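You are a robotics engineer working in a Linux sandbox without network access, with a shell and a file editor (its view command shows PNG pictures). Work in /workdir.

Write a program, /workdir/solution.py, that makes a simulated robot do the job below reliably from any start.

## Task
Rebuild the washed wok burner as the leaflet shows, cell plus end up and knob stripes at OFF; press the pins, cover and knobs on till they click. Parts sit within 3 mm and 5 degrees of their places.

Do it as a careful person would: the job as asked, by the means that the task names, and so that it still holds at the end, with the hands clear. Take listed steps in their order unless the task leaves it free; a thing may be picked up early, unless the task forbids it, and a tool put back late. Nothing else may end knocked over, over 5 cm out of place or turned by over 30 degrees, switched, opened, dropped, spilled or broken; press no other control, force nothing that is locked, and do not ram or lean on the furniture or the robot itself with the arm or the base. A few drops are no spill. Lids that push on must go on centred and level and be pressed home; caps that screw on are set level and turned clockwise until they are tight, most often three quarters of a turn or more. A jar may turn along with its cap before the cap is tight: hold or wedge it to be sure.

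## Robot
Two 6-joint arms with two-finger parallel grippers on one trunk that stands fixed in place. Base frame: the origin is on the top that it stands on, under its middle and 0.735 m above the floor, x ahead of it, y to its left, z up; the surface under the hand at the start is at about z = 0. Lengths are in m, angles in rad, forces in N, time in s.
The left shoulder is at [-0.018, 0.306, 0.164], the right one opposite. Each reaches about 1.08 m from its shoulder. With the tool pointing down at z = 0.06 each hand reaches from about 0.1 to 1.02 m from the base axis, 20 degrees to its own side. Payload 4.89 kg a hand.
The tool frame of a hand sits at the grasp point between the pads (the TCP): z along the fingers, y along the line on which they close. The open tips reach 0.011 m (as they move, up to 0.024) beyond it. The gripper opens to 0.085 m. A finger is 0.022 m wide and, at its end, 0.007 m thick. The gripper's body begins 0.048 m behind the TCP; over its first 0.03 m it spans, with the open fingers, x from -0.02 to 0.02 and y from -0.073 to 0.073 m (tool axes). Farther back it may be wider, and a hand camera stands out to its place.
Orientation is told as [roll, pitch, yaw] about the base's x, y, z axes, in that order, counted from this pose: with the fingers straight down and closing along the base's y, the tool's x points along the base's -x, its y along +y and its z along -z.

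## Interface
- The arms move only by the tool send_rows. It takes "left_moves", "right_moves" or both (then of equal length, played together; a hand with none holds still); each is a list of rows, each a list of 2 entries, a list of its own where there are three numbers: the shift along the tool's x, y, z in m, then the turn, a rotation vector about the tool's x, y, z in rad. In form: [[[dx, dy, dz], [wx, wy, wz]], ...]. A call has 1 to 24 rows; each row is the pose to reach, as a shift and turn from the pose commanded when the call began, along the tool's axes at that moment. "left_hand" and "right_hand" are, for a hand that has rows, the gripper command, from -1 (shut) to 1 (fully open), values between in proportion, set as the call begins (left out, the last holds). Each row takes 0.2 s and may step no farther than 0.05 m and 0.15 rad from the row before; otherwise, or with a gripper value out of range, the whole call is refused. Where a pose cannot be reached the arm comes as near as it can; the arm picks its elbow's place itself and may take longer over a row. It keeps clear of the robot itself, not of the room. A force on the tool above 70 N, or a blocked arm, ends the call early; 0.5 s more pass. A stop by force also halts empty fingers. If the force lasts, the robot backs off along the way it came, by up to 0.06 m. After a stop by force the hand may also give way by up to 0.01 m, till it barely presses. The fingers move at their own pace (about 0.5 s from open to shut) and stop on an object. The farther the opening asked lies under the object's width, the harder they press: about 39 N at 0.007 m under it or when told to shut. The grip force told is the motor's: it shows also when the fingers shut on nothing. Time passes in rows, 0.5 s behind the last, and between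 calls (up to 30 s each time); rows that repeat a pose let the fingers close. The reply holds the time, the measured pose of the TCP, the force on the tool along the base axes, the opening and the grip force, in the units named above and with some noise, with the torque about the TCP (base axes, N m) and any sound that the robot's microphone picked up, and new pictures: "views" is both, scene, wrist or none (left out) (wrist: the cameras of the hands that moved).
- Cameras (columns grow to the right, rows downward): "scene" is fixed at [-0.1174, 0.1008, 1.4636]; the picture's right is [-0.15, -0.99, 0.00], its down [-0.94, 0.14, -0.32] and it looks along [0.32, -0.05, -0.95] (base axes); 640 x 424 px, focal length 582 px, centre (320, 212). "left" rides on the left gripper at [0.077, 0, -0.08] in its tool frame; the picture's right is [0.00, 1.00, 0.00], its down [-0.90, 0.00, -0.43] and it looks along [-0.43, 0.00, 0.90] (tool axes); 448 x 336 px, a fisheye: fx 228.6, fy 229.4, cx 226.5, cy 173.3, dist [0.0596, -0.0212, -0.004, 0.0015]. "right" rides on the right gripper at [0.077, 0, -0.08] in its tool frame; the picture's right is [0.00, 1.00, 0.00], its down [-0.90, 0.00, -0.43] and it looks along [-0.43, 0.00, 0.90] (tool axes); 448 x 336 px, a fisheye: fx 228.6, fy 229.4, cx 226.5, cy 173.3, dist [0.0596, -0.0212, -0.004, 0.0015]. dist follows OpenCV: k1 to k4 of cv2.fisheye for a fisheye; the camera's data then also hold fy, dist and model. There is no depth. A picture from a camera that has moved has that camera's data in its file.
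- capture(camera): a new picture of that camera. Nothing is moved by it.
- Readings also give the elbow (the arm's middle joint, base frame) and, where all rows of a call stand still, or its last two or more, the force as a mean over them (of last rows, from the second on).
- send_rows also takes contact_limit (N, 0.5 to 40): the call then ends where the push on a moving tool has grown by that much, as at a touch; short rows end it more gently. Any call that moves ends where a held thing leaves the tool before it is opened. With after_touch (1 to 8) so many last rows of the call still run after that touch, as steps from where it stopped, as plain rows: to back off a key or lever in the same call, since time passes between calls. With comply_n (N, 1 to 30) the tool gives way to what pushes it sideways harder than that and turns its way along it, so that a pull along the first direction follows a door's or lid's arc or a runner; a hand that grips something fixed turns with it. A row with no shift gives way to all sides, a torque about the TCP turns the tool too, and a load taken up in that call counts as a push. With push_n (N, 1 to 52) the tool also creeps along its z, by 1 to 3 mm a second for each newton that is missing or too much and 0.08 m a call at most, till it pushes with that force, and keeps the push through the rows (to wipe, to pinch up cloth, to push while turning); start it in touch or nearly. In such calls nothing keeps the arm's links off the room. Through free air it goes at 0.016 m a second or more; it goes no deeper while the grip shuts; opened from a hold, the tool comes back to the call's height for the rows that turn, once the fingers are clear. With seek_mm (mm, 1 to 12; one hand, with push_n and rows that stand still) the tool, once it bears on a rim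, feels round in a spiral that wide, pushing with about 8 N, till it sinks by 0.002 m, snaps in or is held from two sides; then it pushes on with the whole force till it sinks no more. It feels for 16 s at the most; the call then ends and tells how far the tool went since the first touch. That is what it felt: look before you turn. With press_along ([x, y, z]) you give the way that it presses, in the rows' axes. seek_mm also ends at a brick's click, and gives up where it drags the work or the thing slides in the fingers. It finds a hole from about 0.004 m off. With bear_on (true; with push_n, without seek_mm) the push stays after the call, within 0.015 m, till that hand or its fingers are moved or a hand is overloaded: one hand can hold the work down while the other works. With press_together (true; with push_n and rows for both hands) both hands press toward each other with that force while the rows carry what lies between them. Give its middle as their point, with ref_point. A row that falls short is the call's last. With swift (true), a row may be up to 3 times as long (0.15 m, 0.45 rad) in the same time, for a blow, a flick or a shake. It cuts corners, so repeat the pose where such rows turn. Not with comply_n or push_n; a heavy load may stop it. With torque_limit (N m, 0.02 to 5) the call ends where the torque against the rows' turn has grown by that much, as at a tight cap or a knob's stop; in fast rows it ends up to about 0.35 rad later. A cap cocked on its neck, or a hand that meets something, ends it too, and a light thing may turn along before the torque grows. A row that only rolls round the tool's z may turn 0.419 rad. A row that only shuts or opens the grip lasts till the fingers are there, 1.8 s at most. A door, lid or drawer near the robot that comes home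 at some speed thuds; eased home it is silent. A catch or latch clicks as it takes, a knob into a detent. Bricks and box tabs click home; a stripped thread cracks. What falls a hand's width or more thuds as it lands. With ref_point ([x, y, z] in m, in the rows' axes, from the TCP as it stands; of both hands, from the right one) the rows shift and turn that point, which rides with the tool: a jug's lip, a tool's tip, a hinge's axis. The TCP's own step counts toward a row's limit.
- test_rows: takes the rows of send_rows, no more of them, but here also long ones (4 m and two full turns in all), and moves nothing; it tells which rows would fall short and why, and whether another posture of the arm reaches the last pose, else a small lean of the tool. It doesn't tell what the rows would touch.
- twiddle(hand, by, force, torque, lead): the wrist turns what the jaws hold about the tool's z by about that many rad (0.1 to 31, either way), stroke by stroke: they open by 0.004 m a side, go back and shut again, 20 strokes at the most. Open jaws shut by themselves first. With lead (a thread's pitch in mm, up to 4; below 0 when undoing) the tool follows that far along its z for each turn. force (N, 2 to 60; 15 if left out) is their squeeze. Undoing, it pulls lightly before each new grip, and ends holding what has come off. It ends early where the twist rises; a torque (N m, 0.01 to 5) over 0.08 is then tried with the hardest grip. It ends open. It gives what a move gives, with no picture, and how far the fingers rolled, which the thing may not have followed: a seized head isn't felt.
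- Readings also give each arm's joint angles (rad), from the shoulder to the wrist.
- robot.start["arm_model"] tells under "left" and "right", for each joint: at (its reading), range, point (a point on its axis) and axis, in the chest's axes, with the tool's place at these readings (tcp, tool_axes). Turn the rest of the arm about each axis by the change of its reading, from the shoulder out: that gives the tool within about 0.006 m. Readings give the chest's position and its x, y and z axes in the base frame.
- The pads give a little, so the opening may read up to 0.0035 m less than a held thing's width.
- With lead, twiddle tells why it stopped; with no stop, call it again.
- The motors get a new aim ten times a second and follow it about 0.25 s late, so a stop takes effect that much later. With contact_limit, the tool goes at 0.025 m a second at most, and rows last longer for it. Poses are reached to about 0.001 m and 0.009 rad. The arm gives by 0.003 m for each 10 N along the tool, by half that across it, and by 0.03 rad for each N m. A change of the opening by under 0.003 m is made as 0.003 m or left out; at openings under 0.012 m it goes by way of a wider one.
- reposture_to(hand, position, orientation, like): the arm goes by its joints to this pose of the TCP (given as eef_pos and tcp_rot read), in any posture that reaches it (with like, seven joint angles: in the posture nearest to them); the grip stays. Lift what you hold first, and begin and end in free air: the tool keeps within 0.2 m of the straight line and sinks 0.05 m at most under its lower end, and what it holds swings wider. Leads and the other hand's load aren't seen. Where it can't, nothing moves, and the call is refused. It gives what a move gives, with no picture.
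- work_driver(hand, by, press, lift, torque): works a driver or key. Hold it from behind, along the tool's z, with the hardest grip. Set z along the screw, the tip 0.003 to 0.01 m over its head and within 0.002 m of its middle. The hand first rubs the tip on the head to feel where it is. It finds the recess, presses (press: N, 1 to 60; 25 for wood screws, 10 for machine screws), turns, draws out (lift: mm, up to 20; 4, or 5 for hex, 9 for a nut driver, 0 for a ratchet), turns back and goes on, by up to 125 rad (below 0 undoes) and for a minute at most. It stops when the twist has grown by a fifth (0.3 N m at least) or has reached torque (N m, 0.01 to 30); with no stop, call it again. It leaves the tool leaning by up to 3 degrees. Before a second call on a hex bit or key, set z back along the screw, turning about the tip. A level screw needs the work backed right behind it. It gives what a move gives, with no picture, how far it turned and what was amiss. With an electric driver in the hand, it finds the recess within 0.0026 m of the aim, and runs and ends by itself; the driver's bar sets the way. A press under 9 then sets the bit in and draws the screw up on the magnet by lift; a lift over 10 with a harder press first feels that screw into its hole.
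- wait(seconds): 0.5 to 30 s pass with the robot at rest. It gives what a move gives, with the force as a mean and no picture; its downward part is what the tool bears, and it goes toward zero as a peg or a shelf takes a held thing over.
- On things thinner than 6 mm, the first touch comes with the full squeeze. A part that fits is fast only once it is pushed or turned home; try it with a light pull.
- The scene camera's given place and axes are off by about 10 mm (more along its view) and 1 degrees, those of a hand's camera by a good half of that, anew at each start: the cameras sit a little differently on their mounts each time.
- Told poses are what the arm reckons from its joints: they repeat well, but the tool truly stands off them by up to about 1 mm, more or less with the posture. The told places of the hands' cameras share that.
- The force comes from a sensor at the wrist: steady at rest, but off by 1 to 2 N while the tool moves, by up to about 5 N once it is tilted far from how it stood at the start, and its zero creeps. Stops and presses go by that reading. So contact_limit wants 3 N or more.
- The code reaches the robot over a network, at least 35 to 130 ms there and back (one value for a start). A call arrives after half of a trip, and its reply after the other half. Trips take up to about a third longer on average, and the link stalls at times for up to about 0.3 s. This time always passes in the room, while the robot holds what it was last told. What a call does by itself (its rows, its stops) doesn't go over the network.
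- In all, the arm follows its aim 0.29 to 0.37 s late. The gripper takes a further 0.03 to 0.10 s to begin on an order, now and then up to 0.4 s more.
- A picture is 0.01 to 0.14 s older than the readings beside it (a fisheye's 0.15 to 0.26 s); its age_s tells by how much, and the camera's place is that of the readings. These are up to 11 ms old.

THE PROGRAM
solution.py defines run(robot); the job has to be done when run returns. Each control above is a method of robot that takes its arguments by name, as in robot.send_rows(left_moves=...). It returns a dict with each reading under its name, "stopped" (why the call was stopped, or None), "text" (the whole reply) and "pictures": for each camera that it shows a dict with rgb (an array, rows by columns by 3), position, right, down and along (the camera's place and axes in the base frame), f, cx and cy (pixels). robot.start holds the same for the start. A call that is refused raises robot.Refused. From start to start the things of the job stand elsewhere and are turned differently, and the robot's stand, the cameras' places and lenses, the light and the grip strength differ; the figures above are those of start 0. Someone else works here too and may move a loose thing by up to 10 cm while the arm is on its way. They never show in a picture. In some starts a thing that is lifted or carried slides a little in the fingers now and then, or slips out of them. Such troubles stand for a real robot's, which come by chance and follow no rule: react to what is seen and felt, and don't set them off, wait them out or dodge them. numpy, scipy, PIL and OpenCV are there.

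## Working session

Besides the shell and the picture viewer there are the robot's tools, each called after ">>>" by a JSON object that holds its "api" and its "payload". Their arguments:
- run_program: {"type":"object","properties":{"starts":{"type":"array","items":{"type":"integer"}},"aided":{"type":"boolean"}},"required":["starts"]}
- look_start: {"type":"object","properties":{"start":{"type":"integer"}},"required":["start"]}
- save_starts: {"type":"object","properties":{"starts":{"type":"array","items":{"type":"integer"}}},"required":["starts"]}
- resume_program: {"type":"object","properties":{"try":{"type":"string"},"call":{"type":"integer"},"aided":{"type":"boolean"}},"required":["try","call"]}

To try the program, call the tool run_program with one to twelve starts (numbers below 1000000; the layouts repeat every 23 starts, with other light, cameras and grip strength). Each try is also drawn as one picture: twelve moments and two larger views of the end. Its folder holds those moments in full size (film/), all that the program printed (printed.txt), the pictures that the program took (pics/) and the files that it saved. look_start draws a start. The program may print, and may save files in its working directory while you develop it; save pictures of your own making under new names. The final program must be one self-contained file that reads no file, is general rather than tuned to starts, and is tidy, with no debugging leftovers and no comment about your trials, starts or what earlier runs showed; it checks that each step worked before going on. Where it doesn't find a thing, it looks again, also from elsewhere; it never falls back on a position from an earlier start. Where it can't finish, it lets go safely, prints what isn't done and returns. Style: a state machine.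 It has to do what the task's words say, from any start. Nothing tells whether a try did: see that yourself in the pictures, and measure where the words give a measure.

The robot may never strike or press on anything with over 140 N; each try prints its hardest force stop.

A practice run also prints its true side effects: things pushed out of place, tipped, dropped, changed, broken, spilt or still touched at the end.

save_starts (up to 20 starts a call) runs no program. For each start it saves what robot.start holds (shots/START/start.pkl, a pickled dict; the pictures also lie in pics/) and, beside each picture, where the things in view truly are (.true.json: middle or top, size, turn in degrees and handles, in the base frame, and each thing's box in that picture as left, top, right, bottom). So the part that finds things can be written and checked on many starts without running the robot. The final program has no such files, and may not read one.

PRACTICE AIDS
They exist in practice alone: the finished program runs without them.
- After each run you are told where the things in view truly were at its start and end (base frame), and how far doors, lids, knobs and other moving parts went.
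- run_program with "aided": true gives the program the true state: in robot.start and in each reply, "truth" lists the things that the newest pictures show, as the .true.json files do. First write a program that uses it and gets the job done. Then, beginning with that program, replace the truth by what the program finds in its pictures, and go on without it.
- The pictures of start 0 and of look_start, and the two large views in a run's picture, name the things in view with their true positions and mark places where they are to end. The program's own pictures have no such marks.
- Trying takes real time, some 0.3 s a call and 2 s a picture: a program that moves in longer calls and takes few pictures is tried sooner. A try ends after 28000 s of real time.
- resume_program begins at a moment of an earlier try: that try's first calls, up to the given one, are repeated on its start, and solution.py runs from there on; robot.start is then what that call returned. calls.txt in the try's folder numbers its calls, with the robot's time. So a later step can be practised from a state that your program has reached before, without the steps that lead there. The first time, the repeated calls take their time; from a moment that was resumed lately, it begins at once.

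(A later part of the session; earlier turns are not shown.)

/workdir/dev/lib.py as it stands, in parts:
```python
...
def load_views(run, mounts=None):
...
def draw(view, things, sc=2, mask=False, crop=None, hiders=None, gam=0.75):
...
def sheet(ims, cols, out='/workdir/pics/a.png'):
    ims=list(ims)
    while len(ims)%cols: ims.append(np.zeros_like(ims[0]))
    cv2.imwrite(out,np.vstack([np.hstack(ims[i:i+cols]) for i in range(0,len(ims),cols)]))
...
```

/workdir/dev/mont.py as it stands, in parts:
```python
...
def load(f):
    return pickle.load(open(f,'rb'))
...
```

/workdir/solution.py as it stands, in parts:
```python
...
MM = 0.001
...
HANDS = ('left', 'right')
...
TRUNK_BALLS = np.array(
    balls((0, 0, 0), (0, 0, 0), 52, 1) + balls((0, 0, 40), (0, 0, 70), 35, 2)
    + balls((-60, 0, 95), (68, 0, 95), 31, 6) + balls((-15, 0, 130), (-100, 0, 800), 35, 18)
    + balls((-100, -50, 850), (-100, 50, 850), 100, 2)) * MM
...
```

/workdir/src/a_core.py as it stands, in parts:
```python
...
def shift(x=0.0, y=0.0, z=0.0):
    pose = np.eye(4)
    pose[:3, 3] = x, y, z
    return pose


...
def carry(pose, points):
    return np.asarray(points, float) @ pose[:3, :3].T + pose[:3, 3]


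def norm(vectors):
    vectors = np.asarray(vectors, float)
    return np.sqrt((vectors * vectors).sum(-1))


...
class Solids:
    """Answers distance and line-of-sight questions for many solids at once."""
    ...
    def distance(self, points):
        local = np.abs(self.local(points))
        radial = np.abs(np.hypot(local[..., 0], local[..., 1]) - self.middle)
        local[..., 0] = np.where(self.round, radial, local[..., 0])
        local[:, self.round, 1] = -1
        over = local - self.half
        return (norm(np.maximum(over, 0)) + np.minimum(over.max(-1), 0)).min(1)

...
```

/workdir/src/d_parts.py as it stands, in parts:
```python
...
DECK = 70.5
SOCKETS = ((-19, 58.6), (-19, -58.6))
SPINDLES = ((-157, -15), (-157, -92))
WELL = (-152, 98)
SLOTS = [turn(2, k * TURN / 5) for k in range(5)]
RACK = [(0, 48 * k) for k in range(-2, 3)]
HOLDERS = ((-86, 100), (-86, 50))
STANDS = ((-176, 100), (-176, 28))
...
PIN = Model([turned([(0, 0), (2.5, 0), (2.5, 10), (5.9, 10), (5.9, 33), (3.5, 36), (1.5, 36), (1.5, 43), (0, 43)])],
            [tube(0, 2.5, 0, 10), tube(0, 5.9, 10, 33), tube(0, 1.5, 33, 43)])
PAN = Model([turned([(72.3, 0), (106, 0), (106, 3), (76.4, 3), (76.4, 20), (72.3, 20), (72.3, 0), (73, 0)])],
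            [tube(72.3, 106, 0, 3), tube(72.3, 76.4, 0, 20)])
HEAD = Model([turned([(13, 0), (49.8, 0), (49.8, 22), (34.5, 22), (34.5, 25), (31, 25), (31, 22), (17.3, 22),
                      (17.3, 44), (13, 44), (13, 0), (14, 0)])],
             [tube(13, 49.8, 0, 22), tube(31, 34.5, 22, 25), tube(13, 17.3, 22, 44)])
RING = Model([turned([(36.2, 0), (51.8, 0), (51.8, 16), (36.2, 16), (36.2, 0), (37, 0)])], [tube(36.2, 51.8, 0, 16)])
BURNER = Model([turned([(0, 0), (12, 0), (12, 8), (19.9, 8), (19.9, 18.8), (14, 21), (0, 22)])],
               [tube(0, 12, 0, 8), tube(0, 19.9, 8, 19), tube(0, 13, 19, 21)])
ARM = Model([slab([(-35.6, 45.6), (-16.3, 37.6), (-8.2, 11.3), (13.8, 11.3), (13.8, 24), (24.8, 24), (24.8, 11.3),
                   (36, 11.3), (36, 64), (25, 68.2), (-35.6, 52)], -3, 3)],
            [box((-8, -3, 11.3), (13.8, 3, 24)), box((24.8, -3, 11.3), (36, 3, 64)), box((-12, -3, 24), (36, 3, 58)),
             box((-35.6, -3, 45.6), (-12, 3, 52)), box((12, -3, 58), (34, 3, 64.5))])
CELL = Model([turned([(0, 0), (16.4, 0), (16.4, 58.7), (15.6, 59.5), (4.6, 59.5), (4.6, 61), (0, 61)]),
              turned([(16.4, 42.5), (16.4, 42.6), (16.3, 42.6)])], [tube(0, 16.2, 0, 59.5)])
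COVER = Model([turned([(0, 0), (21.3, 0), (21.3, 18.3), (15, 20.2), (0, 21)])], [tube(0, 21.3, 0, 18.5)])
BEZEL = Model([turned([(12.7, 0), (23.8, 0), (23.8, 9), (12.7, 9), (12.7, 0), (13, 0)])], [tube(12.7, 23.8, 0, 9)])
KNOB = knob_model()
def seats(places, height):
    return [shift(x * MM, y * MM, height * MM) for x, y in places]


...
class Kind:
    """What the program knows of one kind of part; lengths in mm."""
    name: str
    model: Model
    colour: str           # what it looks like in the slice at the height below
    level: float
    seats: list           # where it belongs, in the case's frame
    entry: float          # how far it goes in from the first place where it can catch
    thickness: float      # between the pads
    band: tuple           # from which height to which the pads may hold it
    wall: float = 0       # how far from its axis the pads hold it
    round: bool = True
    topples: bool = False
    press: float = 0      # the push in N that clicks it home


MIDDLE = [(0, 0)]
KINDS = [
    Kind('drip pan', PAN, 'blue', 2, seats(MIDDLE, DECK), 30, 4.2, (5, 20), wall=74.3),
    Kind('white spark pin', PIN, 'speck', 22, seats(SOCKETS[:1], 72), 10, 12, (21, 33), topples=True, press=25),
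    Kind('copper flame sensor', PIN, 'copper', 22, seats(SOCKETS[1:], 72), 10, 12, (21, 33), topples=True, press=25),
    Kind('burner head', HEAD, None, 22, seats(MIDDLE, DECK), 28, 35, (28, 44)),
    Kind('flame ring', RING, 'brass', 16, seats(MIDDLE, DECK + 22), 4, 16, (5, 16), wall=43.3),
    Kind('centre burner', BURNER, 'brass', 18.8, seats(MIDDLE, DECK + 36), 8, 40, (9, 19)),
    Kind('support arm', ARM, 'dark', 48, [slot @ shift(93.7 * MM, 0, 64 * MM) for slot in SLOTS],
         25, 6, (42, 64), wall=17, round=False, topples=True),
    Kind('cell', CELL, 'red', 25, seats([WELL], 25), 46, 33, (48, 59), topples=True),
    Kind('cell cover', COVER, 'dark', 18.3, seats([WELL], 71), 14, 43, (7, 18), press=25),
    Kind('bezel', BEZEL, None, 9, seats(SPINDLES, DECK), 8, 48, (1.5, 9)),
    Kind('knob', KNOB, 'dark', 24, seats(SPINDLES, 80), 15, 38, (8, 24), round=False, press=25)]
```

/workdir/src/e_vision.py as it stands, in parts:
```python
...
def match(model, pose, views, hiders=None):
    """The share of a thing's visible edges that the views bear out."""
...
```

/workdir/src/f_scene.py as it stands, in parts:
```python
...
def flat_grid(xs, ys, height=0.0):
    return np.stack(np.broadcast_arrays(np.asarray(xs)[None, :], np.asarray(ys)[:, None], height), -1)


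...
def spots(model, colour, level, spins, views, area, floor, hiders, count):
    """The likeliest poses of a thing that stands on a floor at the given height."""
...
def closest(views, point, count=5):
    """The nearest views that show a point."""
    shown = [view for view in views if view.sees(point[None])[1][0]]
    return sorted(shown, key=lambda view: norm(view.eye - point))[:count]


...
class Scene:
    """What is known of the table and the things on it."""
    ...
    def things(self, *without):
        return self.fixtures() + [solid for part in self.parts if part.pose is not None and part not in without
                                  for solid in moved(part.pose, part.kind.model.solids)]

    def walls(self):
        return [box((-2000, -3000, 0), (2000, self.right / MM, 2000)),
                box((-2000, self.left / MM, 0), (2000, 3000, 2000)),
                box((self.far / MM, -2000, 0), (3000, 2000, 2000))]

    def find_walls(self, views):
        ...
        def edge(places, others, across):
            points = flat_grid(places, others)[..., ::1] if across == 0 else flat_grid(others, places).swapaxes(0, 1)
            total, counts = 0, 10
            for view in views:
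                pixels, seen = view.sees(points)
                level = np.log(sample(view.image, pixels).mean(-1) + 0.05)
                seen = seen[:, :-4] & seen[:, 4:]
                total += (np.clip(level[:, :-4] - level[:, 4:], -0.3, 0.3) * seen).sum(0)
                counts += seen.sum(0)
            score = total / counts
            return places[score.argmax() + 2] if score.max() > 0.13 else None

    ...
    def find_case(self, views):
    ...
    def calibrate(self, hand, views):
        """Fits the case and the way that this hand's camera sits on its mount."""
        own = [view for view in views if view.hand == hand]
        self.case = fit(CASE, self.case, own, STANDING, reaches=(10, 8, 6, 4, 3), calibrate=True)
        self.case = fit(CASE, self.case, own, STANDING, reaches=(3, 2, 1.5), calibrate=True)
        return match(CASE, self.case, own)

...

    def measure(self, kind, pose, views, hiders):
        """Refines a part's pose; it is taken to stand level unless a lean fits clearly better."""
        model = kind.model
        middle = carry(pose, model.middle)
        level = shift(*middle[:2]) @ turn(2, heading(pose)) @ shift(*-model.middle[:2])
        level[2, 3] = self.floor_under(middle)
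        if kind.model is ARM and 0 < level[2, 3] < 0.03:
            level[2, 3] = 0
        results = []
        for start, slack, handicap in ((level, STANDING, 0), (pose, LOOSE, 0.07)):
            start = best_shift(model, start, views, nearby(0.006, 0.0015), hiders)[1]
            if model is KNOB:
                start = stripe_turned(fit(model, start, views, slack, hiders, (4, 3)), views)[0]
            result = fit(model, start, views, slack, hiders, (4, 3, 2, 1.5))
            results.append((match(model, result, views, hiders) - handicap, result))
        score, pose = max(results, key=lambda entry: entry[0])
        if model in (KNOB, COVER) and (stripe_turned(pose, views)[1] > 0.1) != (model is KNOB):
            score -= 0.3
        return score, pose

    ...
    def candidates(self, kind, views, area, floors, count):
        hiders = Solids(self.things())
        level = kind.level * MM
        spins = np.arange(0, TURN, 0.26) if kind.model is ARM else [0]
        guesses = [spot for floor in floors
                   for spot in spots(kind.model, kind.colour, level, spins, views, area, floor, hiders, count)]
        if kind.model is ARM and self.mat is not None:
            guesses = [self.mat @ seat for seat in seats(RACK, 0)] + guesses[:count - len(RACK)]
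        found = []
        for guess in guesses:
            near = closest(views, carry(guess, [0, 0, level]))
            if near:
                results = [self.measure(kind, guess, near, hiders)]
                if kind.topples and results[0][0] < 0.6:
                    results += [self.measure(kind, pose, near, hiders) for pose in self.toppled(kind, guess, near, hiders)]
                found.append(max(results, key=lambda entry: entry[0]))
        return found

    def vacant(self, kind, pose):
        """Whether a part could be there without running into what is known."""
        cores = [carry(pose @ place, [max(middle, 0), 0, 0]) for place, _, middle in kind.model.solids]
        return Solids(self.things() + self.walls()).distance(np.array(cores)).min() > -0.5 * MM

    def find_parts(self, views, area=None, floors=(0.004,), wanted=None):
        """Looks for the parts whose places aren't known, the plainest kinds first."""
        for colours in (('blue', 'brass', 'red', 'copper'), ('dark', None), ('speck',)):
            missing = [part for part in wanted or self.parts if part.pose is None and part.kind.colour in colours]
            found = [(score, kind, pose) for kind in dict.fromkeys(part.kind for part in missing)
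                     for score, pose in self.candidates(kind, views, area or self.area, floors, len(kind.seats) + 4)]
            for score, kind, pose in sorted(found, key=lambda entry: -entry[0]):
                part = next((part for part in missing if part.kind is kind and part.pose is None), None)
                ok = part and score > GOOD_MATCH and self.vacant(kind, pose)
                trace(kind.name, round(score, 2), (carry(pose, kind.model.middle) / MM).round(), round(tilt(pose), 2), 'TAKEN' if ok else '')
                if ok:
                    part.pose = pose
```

View /workdir/pics/a.png

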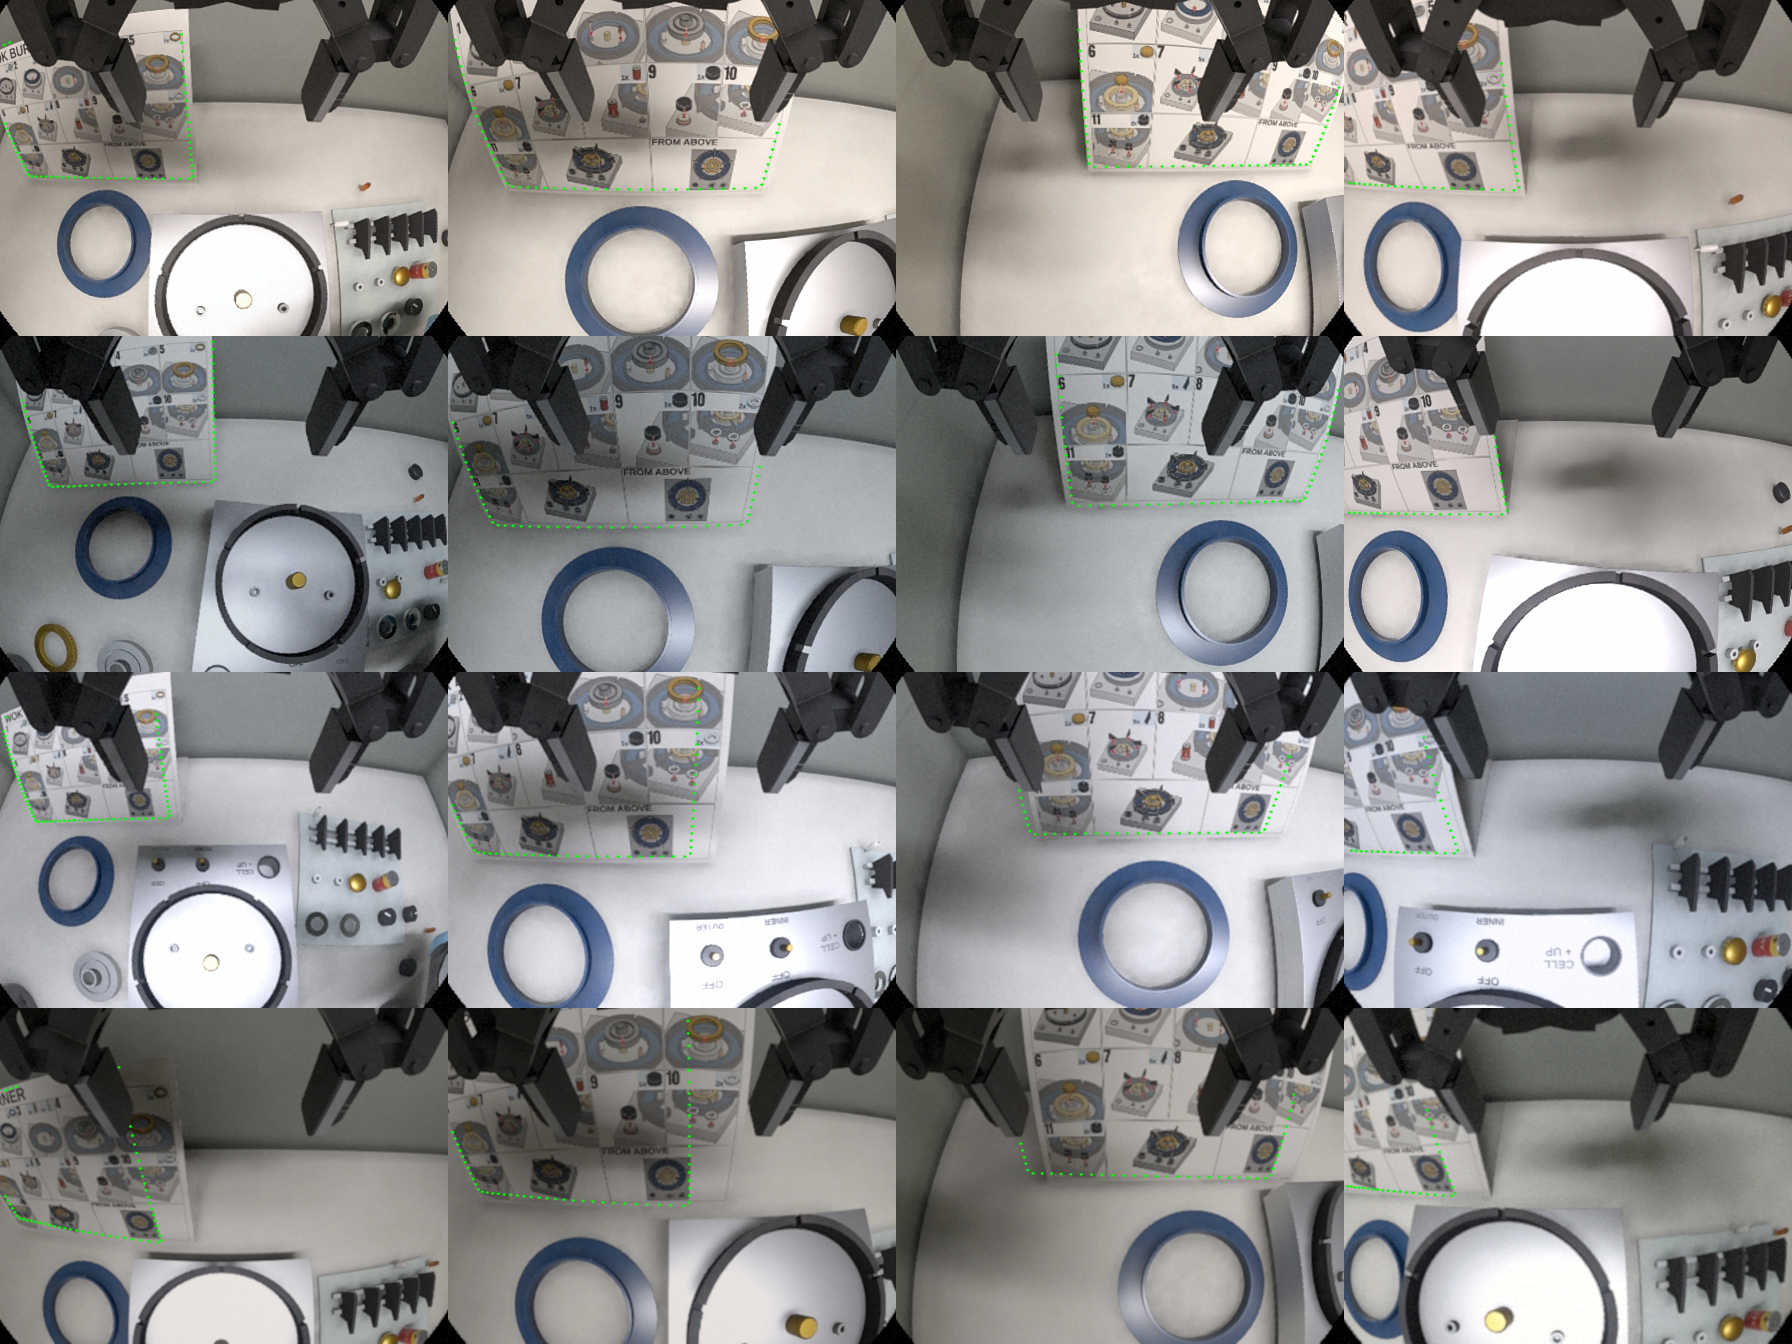

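```bash
cd /workdir && python3 dev/t_find.py -v 009_start22 2>&1 | tail -100
```

```text
009_start22 case True [ 342.9 -115.9] -0.006 1.4
left 0.84 [ 341.  -117.7]
right 0.83 [ 341.1 -117.4]
{'right': np.float64(-0.8420000000000003), 'left': np.float64(0.5720000000000001), 'far': np.float64(0.7420000000000001)} 4.0
leaflet [0.538 0.162] 4.6
mat [ 0.413  -0.4393] -0.002 10.3
    flame ring 0.97 [110. 221.   8.] 0.0 TAKEN
    drip pan 0.86 [418. 142.  10.] 0.0 TAKEN
    centre burner 0.85 [ 327. -444.   18.] 0.0 TAKEN
    cell 0.72 [ 327. -494.   38.] 0.0 TAKEN
    copper flame sensor 0.65 [ 520. -385.   22.] 0.0 TAKEN
    centre burner 0.28 [ 99. 250.  10.] 0.0 
    centre burner 0.25 [ 79. 207.   7.] 0.13 
    centre burner 0.24 [ 84. 243.  10.] 0.0 
    centre burner 0.23 [123. 166.  12.] 0.25 
    cell cover 0.94 [ 379. -644.   10.] 0.0 TAKEN
    knob 0.85 [ 253. -478.   20.] 0.0 TAKEN
    knob 0.85 [ 159. -603.   12.] 0.0 TAKEN
    support arm 0.84 [ 413. -344.   40.] 0.0 
    support arm 0.83 [ 413. -391.   40.] 0.0 
    support arm 0.83 [ 413. -391.   40.] 0.0 
    support arm 0.82 [ 413. -439.   40.] 0.0 
    support arm 0.82 [ 413. -439.   40.] 0.0 
    support arm 0.81 [ 413. -487.   40.] 0.0 
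    support arm 0.8 [ 413. -487.   40.] 0.0 
    support arm 0.8 [ 413. -535.   40.] 0.0 
    support arm 0.79 [ 413. -535.   40.] 0.0 
    burner head 0.74 [214.  87.  22.] 0.0 TAKEN
    burner head 0.71 [214.  87.  22.] 0.0 
    cell cover 0.48 [ 239. -411.   18.] 0.12 
    cell cover 0.48 [ 236. -342.   16.] 0.14 
    bezel 0.41 [ 380. -647.    5.] 0.0 
    burner head 0.4 [112. 218.  17.] 0.06 
    burner head 0.4 [112. 217.  17.] 0.07 
    bezel 0.4 [203.  97.   5.] 0.0 
    bezel 0.4 [ 327. -451.   13.] 0.0 
    bezel 0.37 [ 160. -609.    5.] 0.0 
    bezel 0.35 [ 259. -479.   13.] 0.0 
    bezel 0.3 [120. 226.   0.] 0.46 
    knob 0.3 [ 377. -642.   12.] 0.0 
    burner head 0.28 [218. 104.  22.] 0.0 
    cell cover 0.24 [ 160. -606.   10.] 0.0 
    cell cover 0.22 [ 254. -479.   15.] 0.3 
    knob 0.14 [204.  92.  12.] 0.0 
    knob -0.08 [ 426. -541.   20.] 0.0 
    knob -0.09 [ 419. -532.   34.] 0.0 
    white spark pin 0.41 [562. 179.  41.] 0.89 
    white spark pin 0.38 [554.  22.  31.] 1.75 
    white spark pin 0.34 [ 257. -260.   21.] 0.63 
    white spark pin 0.33 [561.  69.  25.] 1.44 
    white spark pin 0.33 [567. 238.  35.] 0.52 
33.7
  MISSING white spark pin
   copper flame sensor [ 520. -385.   22.] None tilt 0 None
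  MISSING support arm
  MISSING support arm
  MISSING support arm
  MISSING support arm
  MISSING support arm
  MISSING bezel
  MISSING bezel
   knob [ 159. -603.   12.] [ -94.6 -124.4   -8. ] tilt 0 0
```

```bash
cd /workdir && ls runs/009_start22/pics | head -12; head -c 1500 runs/009_start22/calls.txt; echo; cat runs/009_start22/pics/$(ls runs/009_start22/pics | grep json | sed -n 5p); df -h . | tail -1; du -sh runs/009_start22/*; python3 - <<'E'
import json,glob,numpy as np
names={}
for s in range(23):
    out={}
    for f in glob.glob(f'/workdir/shots/{s}/pics/*.true.json'):
        for t in json.load(open(f))['things']: out[t['name'],tuple(t['centre'])]=t
    row=[]
    for t in out.values():
        if t['name'] in('wok support arm','chrome bezel'): continue
        row.append(f"{t['name'].split()[-1][:4]}({t['centre'][0]*1000:.0f},{t['centre'][1]*1000:.0f}"+(f",T{t['tilt']}" if t['tilt'] else '')+(f",y{t['yaw']:.0f}" if 'case' in t['name'] else '')+")")
    print(s,' '.join(row))
E
```

```text
000_left.json
000_left.png
000_right.json
000_right.png
000_scene.json
000_scene.png
004_left.json
004_left.png
006_left.json
006_left.png
009_left.json
009_left.png
1 4.2 s send_rows
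2 7.0 s send_rows
3 7.1 s capture
4 10.5 s send_rows
5 10.7 s capture
6 15.5 s send_rows
7 15.6 s capture
8 18.6 s send_rows
9 18.7 s capture
10 21.5 s send_rows
11 21.6 s capture
12 24.2 s send_rows
13 24.3 s capture
14 27.9 s send_rows
15 28.1 s capture
16 31.9 s send_rows
17 36.1 s send_rows
18 36.2 s capture
19 39.6 s send_rows
20 39.7 s capture
21 44.6 s send_rows
22 44.7 s capture
23 47.7 s send_rows
24 47.8 s capture
25 50.6 s send_rows
26 50.7 s capture
27 53.3 s send_rows
28 53.4 s capture
29 57.0 s send_rows
30 57.2 s capture
31 60.8 s send_rows
32 60.9 s capture
33 65.3 s send_rows
34 65.4 s capture
35 67.8 s send_rows
36 67.9 s capture
37 69.5 s send_rows
38 70.7 s wait
39 72.2 s send_rows
40 73.3 s wait
41 75.3 s send_rows
42 76.4 s wait
43 78.6 s send_rows
44 79.7 s wait

{"position": [0.3014, 0.0711, 0.279], "right": [0.93, 0.3677, 0.0032], "down": [0.3306, -0.8397, 0.4308], "along": [0.1611, -0.3995, -0.9024], "f": 228.6, "cx": 226.5, "cy": 173.3, "fy": 229.4, "dist": [0.0596, -0.0212, -0.004, 0.0015], "model": "fisheye", "age_s": 0.217}/dev/vda        252G  1.7G   80G   3% /
4.0K	runs/009_start22/calls.txt
2.7M	runs/009_start22/film
1.4M	runs/009_start22/film.png
4.5M	runs/009_start22/pics
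4.0K	runs/009_start22/printed.txt
8.2M	runs/009_start22/shots.pkl
20K	runs/009_start22/solution.py
0 case(292,69,y-95) pan(420,346) head(196,298) ring(227,469) burn(238,-278) cell(328,-295) cove(628,-156) pin(186,-420) knob(104,-144)
1 case(304,161,y-93) pan(428,450) head(221,390) ring(171,562) burn(349,-62) cell(364,-193) cove(401,-346) pin(530,-54) knob(227,-180,T21)
2 case(308,-130,y-96) pan(415,175) head(186,143) ring(186,300) burn(310,-363) cell(328,-495) cove(595,-555) pin(298,-538) knob(238,-480)
3 case(307,-34,y91) pan(409,282) head(214,189) ring(30,225) burn(401,-332) cell(395,-394) cove(198,-458) pin(563,-260) knob(321,-399)
4 case(357,-139,y-90) pan(388,210) head(179,127) ring(180,324) burn(307,-415) cell(328,-495) cove(496,-376,T15) pin(166,-554) knob(238,-480)
5 case(353,-35,y-90) pan(395,222) head(95,141) ring(172,315) burn(328,-345) cell(328,-395) cove(305,-219) pin(477,-379) knob(238,-380)
6 case(297,66,y-94) pan(428,350) head(173,288) ring(225,493) burn(270,-219) cell(280,-293) cove(513,-395) pin(518,-155) knob(191,-275)
7 case(357,61,y-89) pan(421,361) head(216,359) ring(278,575) burn(333,-259) cell(329,-309) cove(274,-360) pin(326,-367) knob(241,-287)
8 case(352,163,y-96) pan(419,475) head(231,387) ring(202,576) burn(328,-145) cell(328,-195) cove(538,-76) pin(187,-285) knob(238,-180)
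9 case(327,67,y-85) pan(428,350) head(170,303) burn(324,-239) cell(325,-289) cove(375,-476) pin(494,-105) knob(243,-315) sens(502,-336)
10 case(330,101,y-90) pan(374,396) head(183,336) ring(193,535) burn(337,-197) cell(337,-247) cove(95,-55) pin(345,-370) knob(278,-234)
11 case(351,175,y-88) pan(428,450) head(242,394) ring(239,565) burn(328,-145) cell(328,-195) cove(633,85) pin(379,-264) knob(393,-338)
12 case(340,59,y-91) pan(420,348) head(192,285) ring(224,463) burn(328,-245) cell(328,-295) cove(43,-216) pin(323,-366) knob(254,-298)
13 case(330,166,y-94) pan(417,489) head(233,389) ring(148,574) burn(328,-145) cell(328,-195) cove(467,-371) pin(419,-284) knob(238,-180)
14 case(344,170,y-86) pan(412,484) head(230,423) ring(169,611) burn(349,-145) cell(337,-205) cove(406,-366) pin(502,-62) knob(270,-184)
15 case(340,-145,y-91) pan(380,173) head(134,112) ring(177,295) burn(302,-452) cell(316,-521) cove(630,-320) pin(150,-548) knob(227,-501)
16 case(351,171,y-89) pan(428,450) head(215,390) ring(231,559) burn(231,-85) cell(247,-212) cove(430,-51,T13) pin(483,-299) knob(158,-190)
17 case(351,101,y-91) pan(399,386) head(106,223) ring(179,513) burn(302,-167) cell(329,-241) cove(593,-291) pin(368,-347) knob(187,-218,T17)
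18 case(305,63,y-84) pan(428,350) head(163,296) ring(233,501) burn(328,-245) cell(328,-295) cove(65,-262) pin(250,-350) knob(238,-280)
19 case(338,62,y-95) pan(411,343) head(210,329) ring(306,536) burn(330,-222) cell(328,-295) cove(534,-183) pin(160,-241) knob(238,-280)
20 case(346,-136,y-87) pan(424,163) head(242,85) ring(84,140) burn(351,-447) cell(351,-497) cove(401,-585,T18) pin(215,-548) knob(261,-482)
21 case(327,-143,y-94) pan(385,148) head(169,134) ring(261,356) burn(328,-445) cell(328,-495) cove(448,-591,T13) pin(395,-621) knob(238,-480)
22 case(307,-118,y-90) pan(419,142) head(215,86) ring(111,220) burn(328,-445) cell(328,-495) cove(379,-644) pin(450,-313,T52) knob(254,-479)
```

```bash
cd /workdir && python3 - <<'E'
import re
p='src/d_parts.py'; s=open(p).read()
s=s.replace("""    press: float = 0      # the push in N that clicks it home
""","""    press: float = 0      # the push in N that clicks it home
    homes: tuple = ()     # where the mat has a place for it, in the mat's frame
""")
s=s[:s.index("MIDDLE = [(0, 0)]")]+'''MIDDLE = [(0, 0)]
KINDS = [
    Kind('drip pan', PAN, 'blue', 2, seats(MIDDLE, DECK), 30, 4.2, (5, 20), wall=74.3),
    Kind('white spark pin', PIN, 'speck', 22, seats(SOCKETS[:1], 72), 10, 12, (21, 33),
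         topples=True, press=25, homes=seats(HOLDERS, 12)),
    Kind('copper flame sensor', PIN, 'copper', 22, seats(SOCKETS[1:], 72), 10, 12, (21, 33),
         topples=True, press=25, homes=seats(HOLDERS, 12)),
    Kind('burner head', HEAD, None, 22, seats(MIDDLE, DECK), 28, 35, (28, 44)),
    Kind('flame ring', RING, 'brass', 16, seats(MIDDLE, DECK + 22), 4, 16, (5, 16), wall=43.3),
    Kind('centre burner', BURNER, 'brass', 18.8, seats(MIDDLE, DECK + 36), 8, 40, (9, 19)),
    Kind('support arm', ARM, 'dark', 48, [slot @ shift(93.7 * MM, 0, 64 * MM) for slot in SLOTS],
         25, 6, (42, 64), wall=17, round=False, topples=True, homes=seats(RACK, 0)),
    Kind('cell', CELL, 'red', 25, seats([WELL], 25), 46, 33, (48, 59), topples=True),
    Kind('cell cover', COVER, 'dark', 18.3, seats([WELL], 71), 14, 43, (7, 18), press=25),
    Kind('bezel', BEZEL, None, 9, seats(SPINDLES, DECK), 8, 48, (1.5, 9), homes=seats(STANDS, 15)),
    Kind('knob', KNOB, 'dark', 24, seats(SPINDLES, 80), 15, 38, (8, 24), round=False, press=25)]
'''
open(p,'w').write(s)
p='src/f_scene.py'; s=open(p).read()
s=s.replace("""        if kind.model is ARM and 0 < level[2, 3] < 0.03:
            level[2, 3] = 0
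""","""        for home in self.homes(kind):
            if norm((home - level)[:2, 3]) < 0.008:
                level[2, 3] = home[2, 3]
""")
s=s.replace("""    def measure(self, kind""","""    def homes(self, kind):
        return [] if self.mat is None else [self.mat @ home for home in kind.homes]

    def measure(self, kind""")
s=s.replace("""        guesses = [spot for floor in floors
                   for spot in spots(kind.model, kind.colour, level, spins, views, area, floor, hiders, count)]
        if kind.model is ARM and self.mat is not None:
            guesses = [self.mat @ seat for seat in seats(RACK, 0)] + guesses[:count - len(RACK)]
        found = []
        for guess in guesses:
            near = closest(views, carry(guess, [0, 0, level]))
            if near:
""","""        guesses = self.homes(kind) + [spot for floor in floors for spot in spots(
            kind.model, kind.colour, level, spins, views, area, floor, hiders, count)]
        found = []
        for guess in guesses:
            near = closest(views, carry(guess, [0, 0, level]))
            if near and all(score < 0.7 or norm((pose - guess)[:2, 3]) > 0.015 for score, pose in found):
""")
s=s.replace("""        return Solids(self.things() + self.walls()).distance(np.array(cores)).min() > -0.5 * MM
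""","""        solids = [solid for solid in self.things() + self.walls() if solid[0][2, 3] > 0.016 or solid[2] >= 0]
        return Solids(solids).distance(np.array(cores)).min() > -0.5 * MM
""")
s=s.replace("flat_grid(places, others)[..., ::1]","flat_grid(places, others)")
s=s.replace("'TAKEN' if ok else '')","'TAKEN' if ok else '')  # dev")
open(p,'w').write(s)
E
python3 dev/t_find.py 009_start2 009_start3 009_start5 2>&1 | tail -100
```

```text
009_start2 case True [ 353.4 -139.3] -0.109 1.1
left 0.85 [ 343.5 -134.9]
right 0.86 [ 342.3 -134.9]
{'right': np.float64(-0.8420000000000003), 'left': np.float64(0.5660000000000001), 'far': np.float64(0.7420000000000001)} 3.4
leaflet [0.546 0.202] 3.9
mat [ 0.4131 -0.441 ] -0.003 8.5
37.2
  MISSING white spark pin
   copper flame sensor [ 509. -517.   22.] None tilt 0 None
   knob [ 298. -614.   12.] [  59.9 -134.4   -8. ] tilt 0 0
009_start3 case True [275.5 -34.3] -3.136 1.2
left 0.82 [270.8 -34. ]
right 0.82 [273.  -34.3]
{'right': np.float64(-0.7360000000000002), 'left': np.float64(0.6720000000000002), 'far': np.float64(0.7420000000000001)} 3.7
leaflet [0.55  0.244] 4.2
mat [ 0.4869 -0.3511] -0.141 9.2
35.1
  MISSING white spark pin
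   copper flame sensor [ 268. -531.   22.] None tilt 0 None
   flame ring [ 42. 212.   8.] [ 12.2 -12.6  -0. ] tilt 0 0
  MISSING cell
   knob [ 317. -472.   16.] [ -3.5 -73.1  -4.2] tilt 17 0
009_start5 case True [391.4 -33.2] 0.012 1.1
left 0.81 [388.2 -34.6]
right 0.79 [388.1 -34.6]
{'right': np.float64(-0.7420000000000002), 'left': np.float64(0.6700000000000002), 'far': np.float64(0.7480000000000001)} 3.3
leaflet [0.548 0.218] 3.7
mat [ 0.4139 -0.3394] -0.001 7.8
32.8
  MISSING white spark pin
   copper flame sensor [ 461. -487.   22.] None tilt 0 None
  MISSING cell
   knob [ 282. -512.   12.] [  44.3 -132.3   -8. ] tilt 0 0
```

```bash
cd /workdir && (python3 dev/t_find.py -v 009_start3 2>&1 | grep -E "cell [0-9-]|pin|ring" ) & (cd /workdir; python3 dev/t_find.py -v 009_start5 2>&1 | grep -E "cell [0-9-]|pin|ring" > /tmp/o5); wait; cat /tmp/o5; cd /workdir; cat > dev/t_crop.py <<'E'
exec(open('/workdir/dev/lib.py').read())
def trace(*a): pass
ims=[]
for run,things in [('009_start3',[(CELL,(395,-394,8)),(PIN,(563,-260,0)),(RING,(30,225,0))]),('009_start5',[(CELL,(328,-395,8)),(PIN,(477,-379,8))]),('009_start2',[(PIN,(298,-538,8))])]:
    S=Scene(TRUNK_BALLS); V,_=load_views(run,S.mounts)
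    S.find_case([v for v in V if v.hand=='right'][:2]+V[:3])
    for h in HANDS: S.calibrate(h,V)
    for m,c in things:
        p=shift(*np.array(c)*MM); near=closest(V,carry(p,m.middle),6)
        row=[draw(v,[(m,p)] if i%2 else [],4,crop=(carry(p,m.middle),260)) for i,v in enumerate(near)]
        ims+=row+[np.zeros_like(row[0])]*(6-len(row))
        print(run,c,[round(match(m,p,[v]),2) for v in near],[round(norm(v.eye-p[:3,3]),2) for v in near])
sheet(ims,6)
E
python3 dev/t_crop.py
```

```text
    flame ring 0.53 [ 42. 212.   8.] 0.0 TAKEN
    white spark pin 0.46 [565. 326.  36.] 0.47 
    white spark pin 0.44 [574. 159.  26.] 1.69 
    white spark pin 0.4 [563. 267.  34.] 0.58 
    white spark pin 0.33 [473.  44.  22.] 0.0 
    white spark pin 0.31 [568. 100.  18.] 1.19 
    white spark pin 0.26 [ 408. -293.   30.] 0.0 
    white spark pin 0.24 [ 406. -245.   29.] 0.0 
  MISSING white spark pin
   flame ring [ 42. 212.   8.] [ 12.2 -12.6  -0. ] tilt 0 0
    flame ring 0.91 [173. 315.   8.] 0.0 TAKEN
    white spark pin 0.45 [566. 300.  36.] 0.48 
    white spark pin 0.42 [573. 130.  24.] 1.32 
    white spark pin 0.39 [563. 242.  33.] 0.58 
    white spark pin 0.36 [ 328. -293.   33.] 0.0 
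    white spark pin 0.33 [ 250. -385.   23.] 0.71 
    white spark pin 0.25 [ 327. -243.   33.] 0.0 
    white spark pin 0.23 [246. 110.   8.] 1.18 
  MISSING white spark pin
009_start3 (395, -394, 8) [np.float64(0.6), np.float64(0.68), np.float64(0.7), np.float64(0.66), np.float64(0.59), np.float64(0.66)] [np.float64(0.31), np.float64(0.32), np.float64(0.35), np.float64(0.35), np.float64(0.38), np.float64(0.43)]
009_start3 (563, -260, 0) [np.float64(0.26), np.float64(0.19), np.float64(0.43), np.float64(0.3), np.float64(0.35), np.float64(0.34)] [np.float64(0.35), np.float64(0.37), np.float64(0.42), np.float64(0.42), np.float64(0.47), np.float64(0.47)]
009_start3 (30, 225, 0) [np.float64(0.75)] [np.float64(0.48)]
009_start5 (328, -395, 8) [np.float64(0.58), np.float64(0.62), np.float64(0.62), np.float64(0.64), np.float64(0.68), np.float64(0.58)] [np.float64(0.33), np.float64(0.34), np.float64(0.34), np.float64(0.37), np.float64(0.38), np.float64(0.45)]
009_start5 (477, -379, 8) [np.float64(0.29), np.float64(0.47), np.float64(0.49), np.float64(0.4), np.float64(0.28), np.float64(0.5)] [np.float64(0.34), np.float64(0.38), np.float64(0.39), np.float64(0.41), np.float64(0.43), np.float64(0.45)]
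009_start2 (298, -538, 8) [np.float64(0.43), np.float64(0.38), np.float64(0.54), np.float64(0.58), np.float64(0.31), np.float64(0.4)] [np.float64(0.32), np.float64(0.32), np.float64(0.37), np.float64(0.37), np.float64(0.39), np.float64(0.47)]
```

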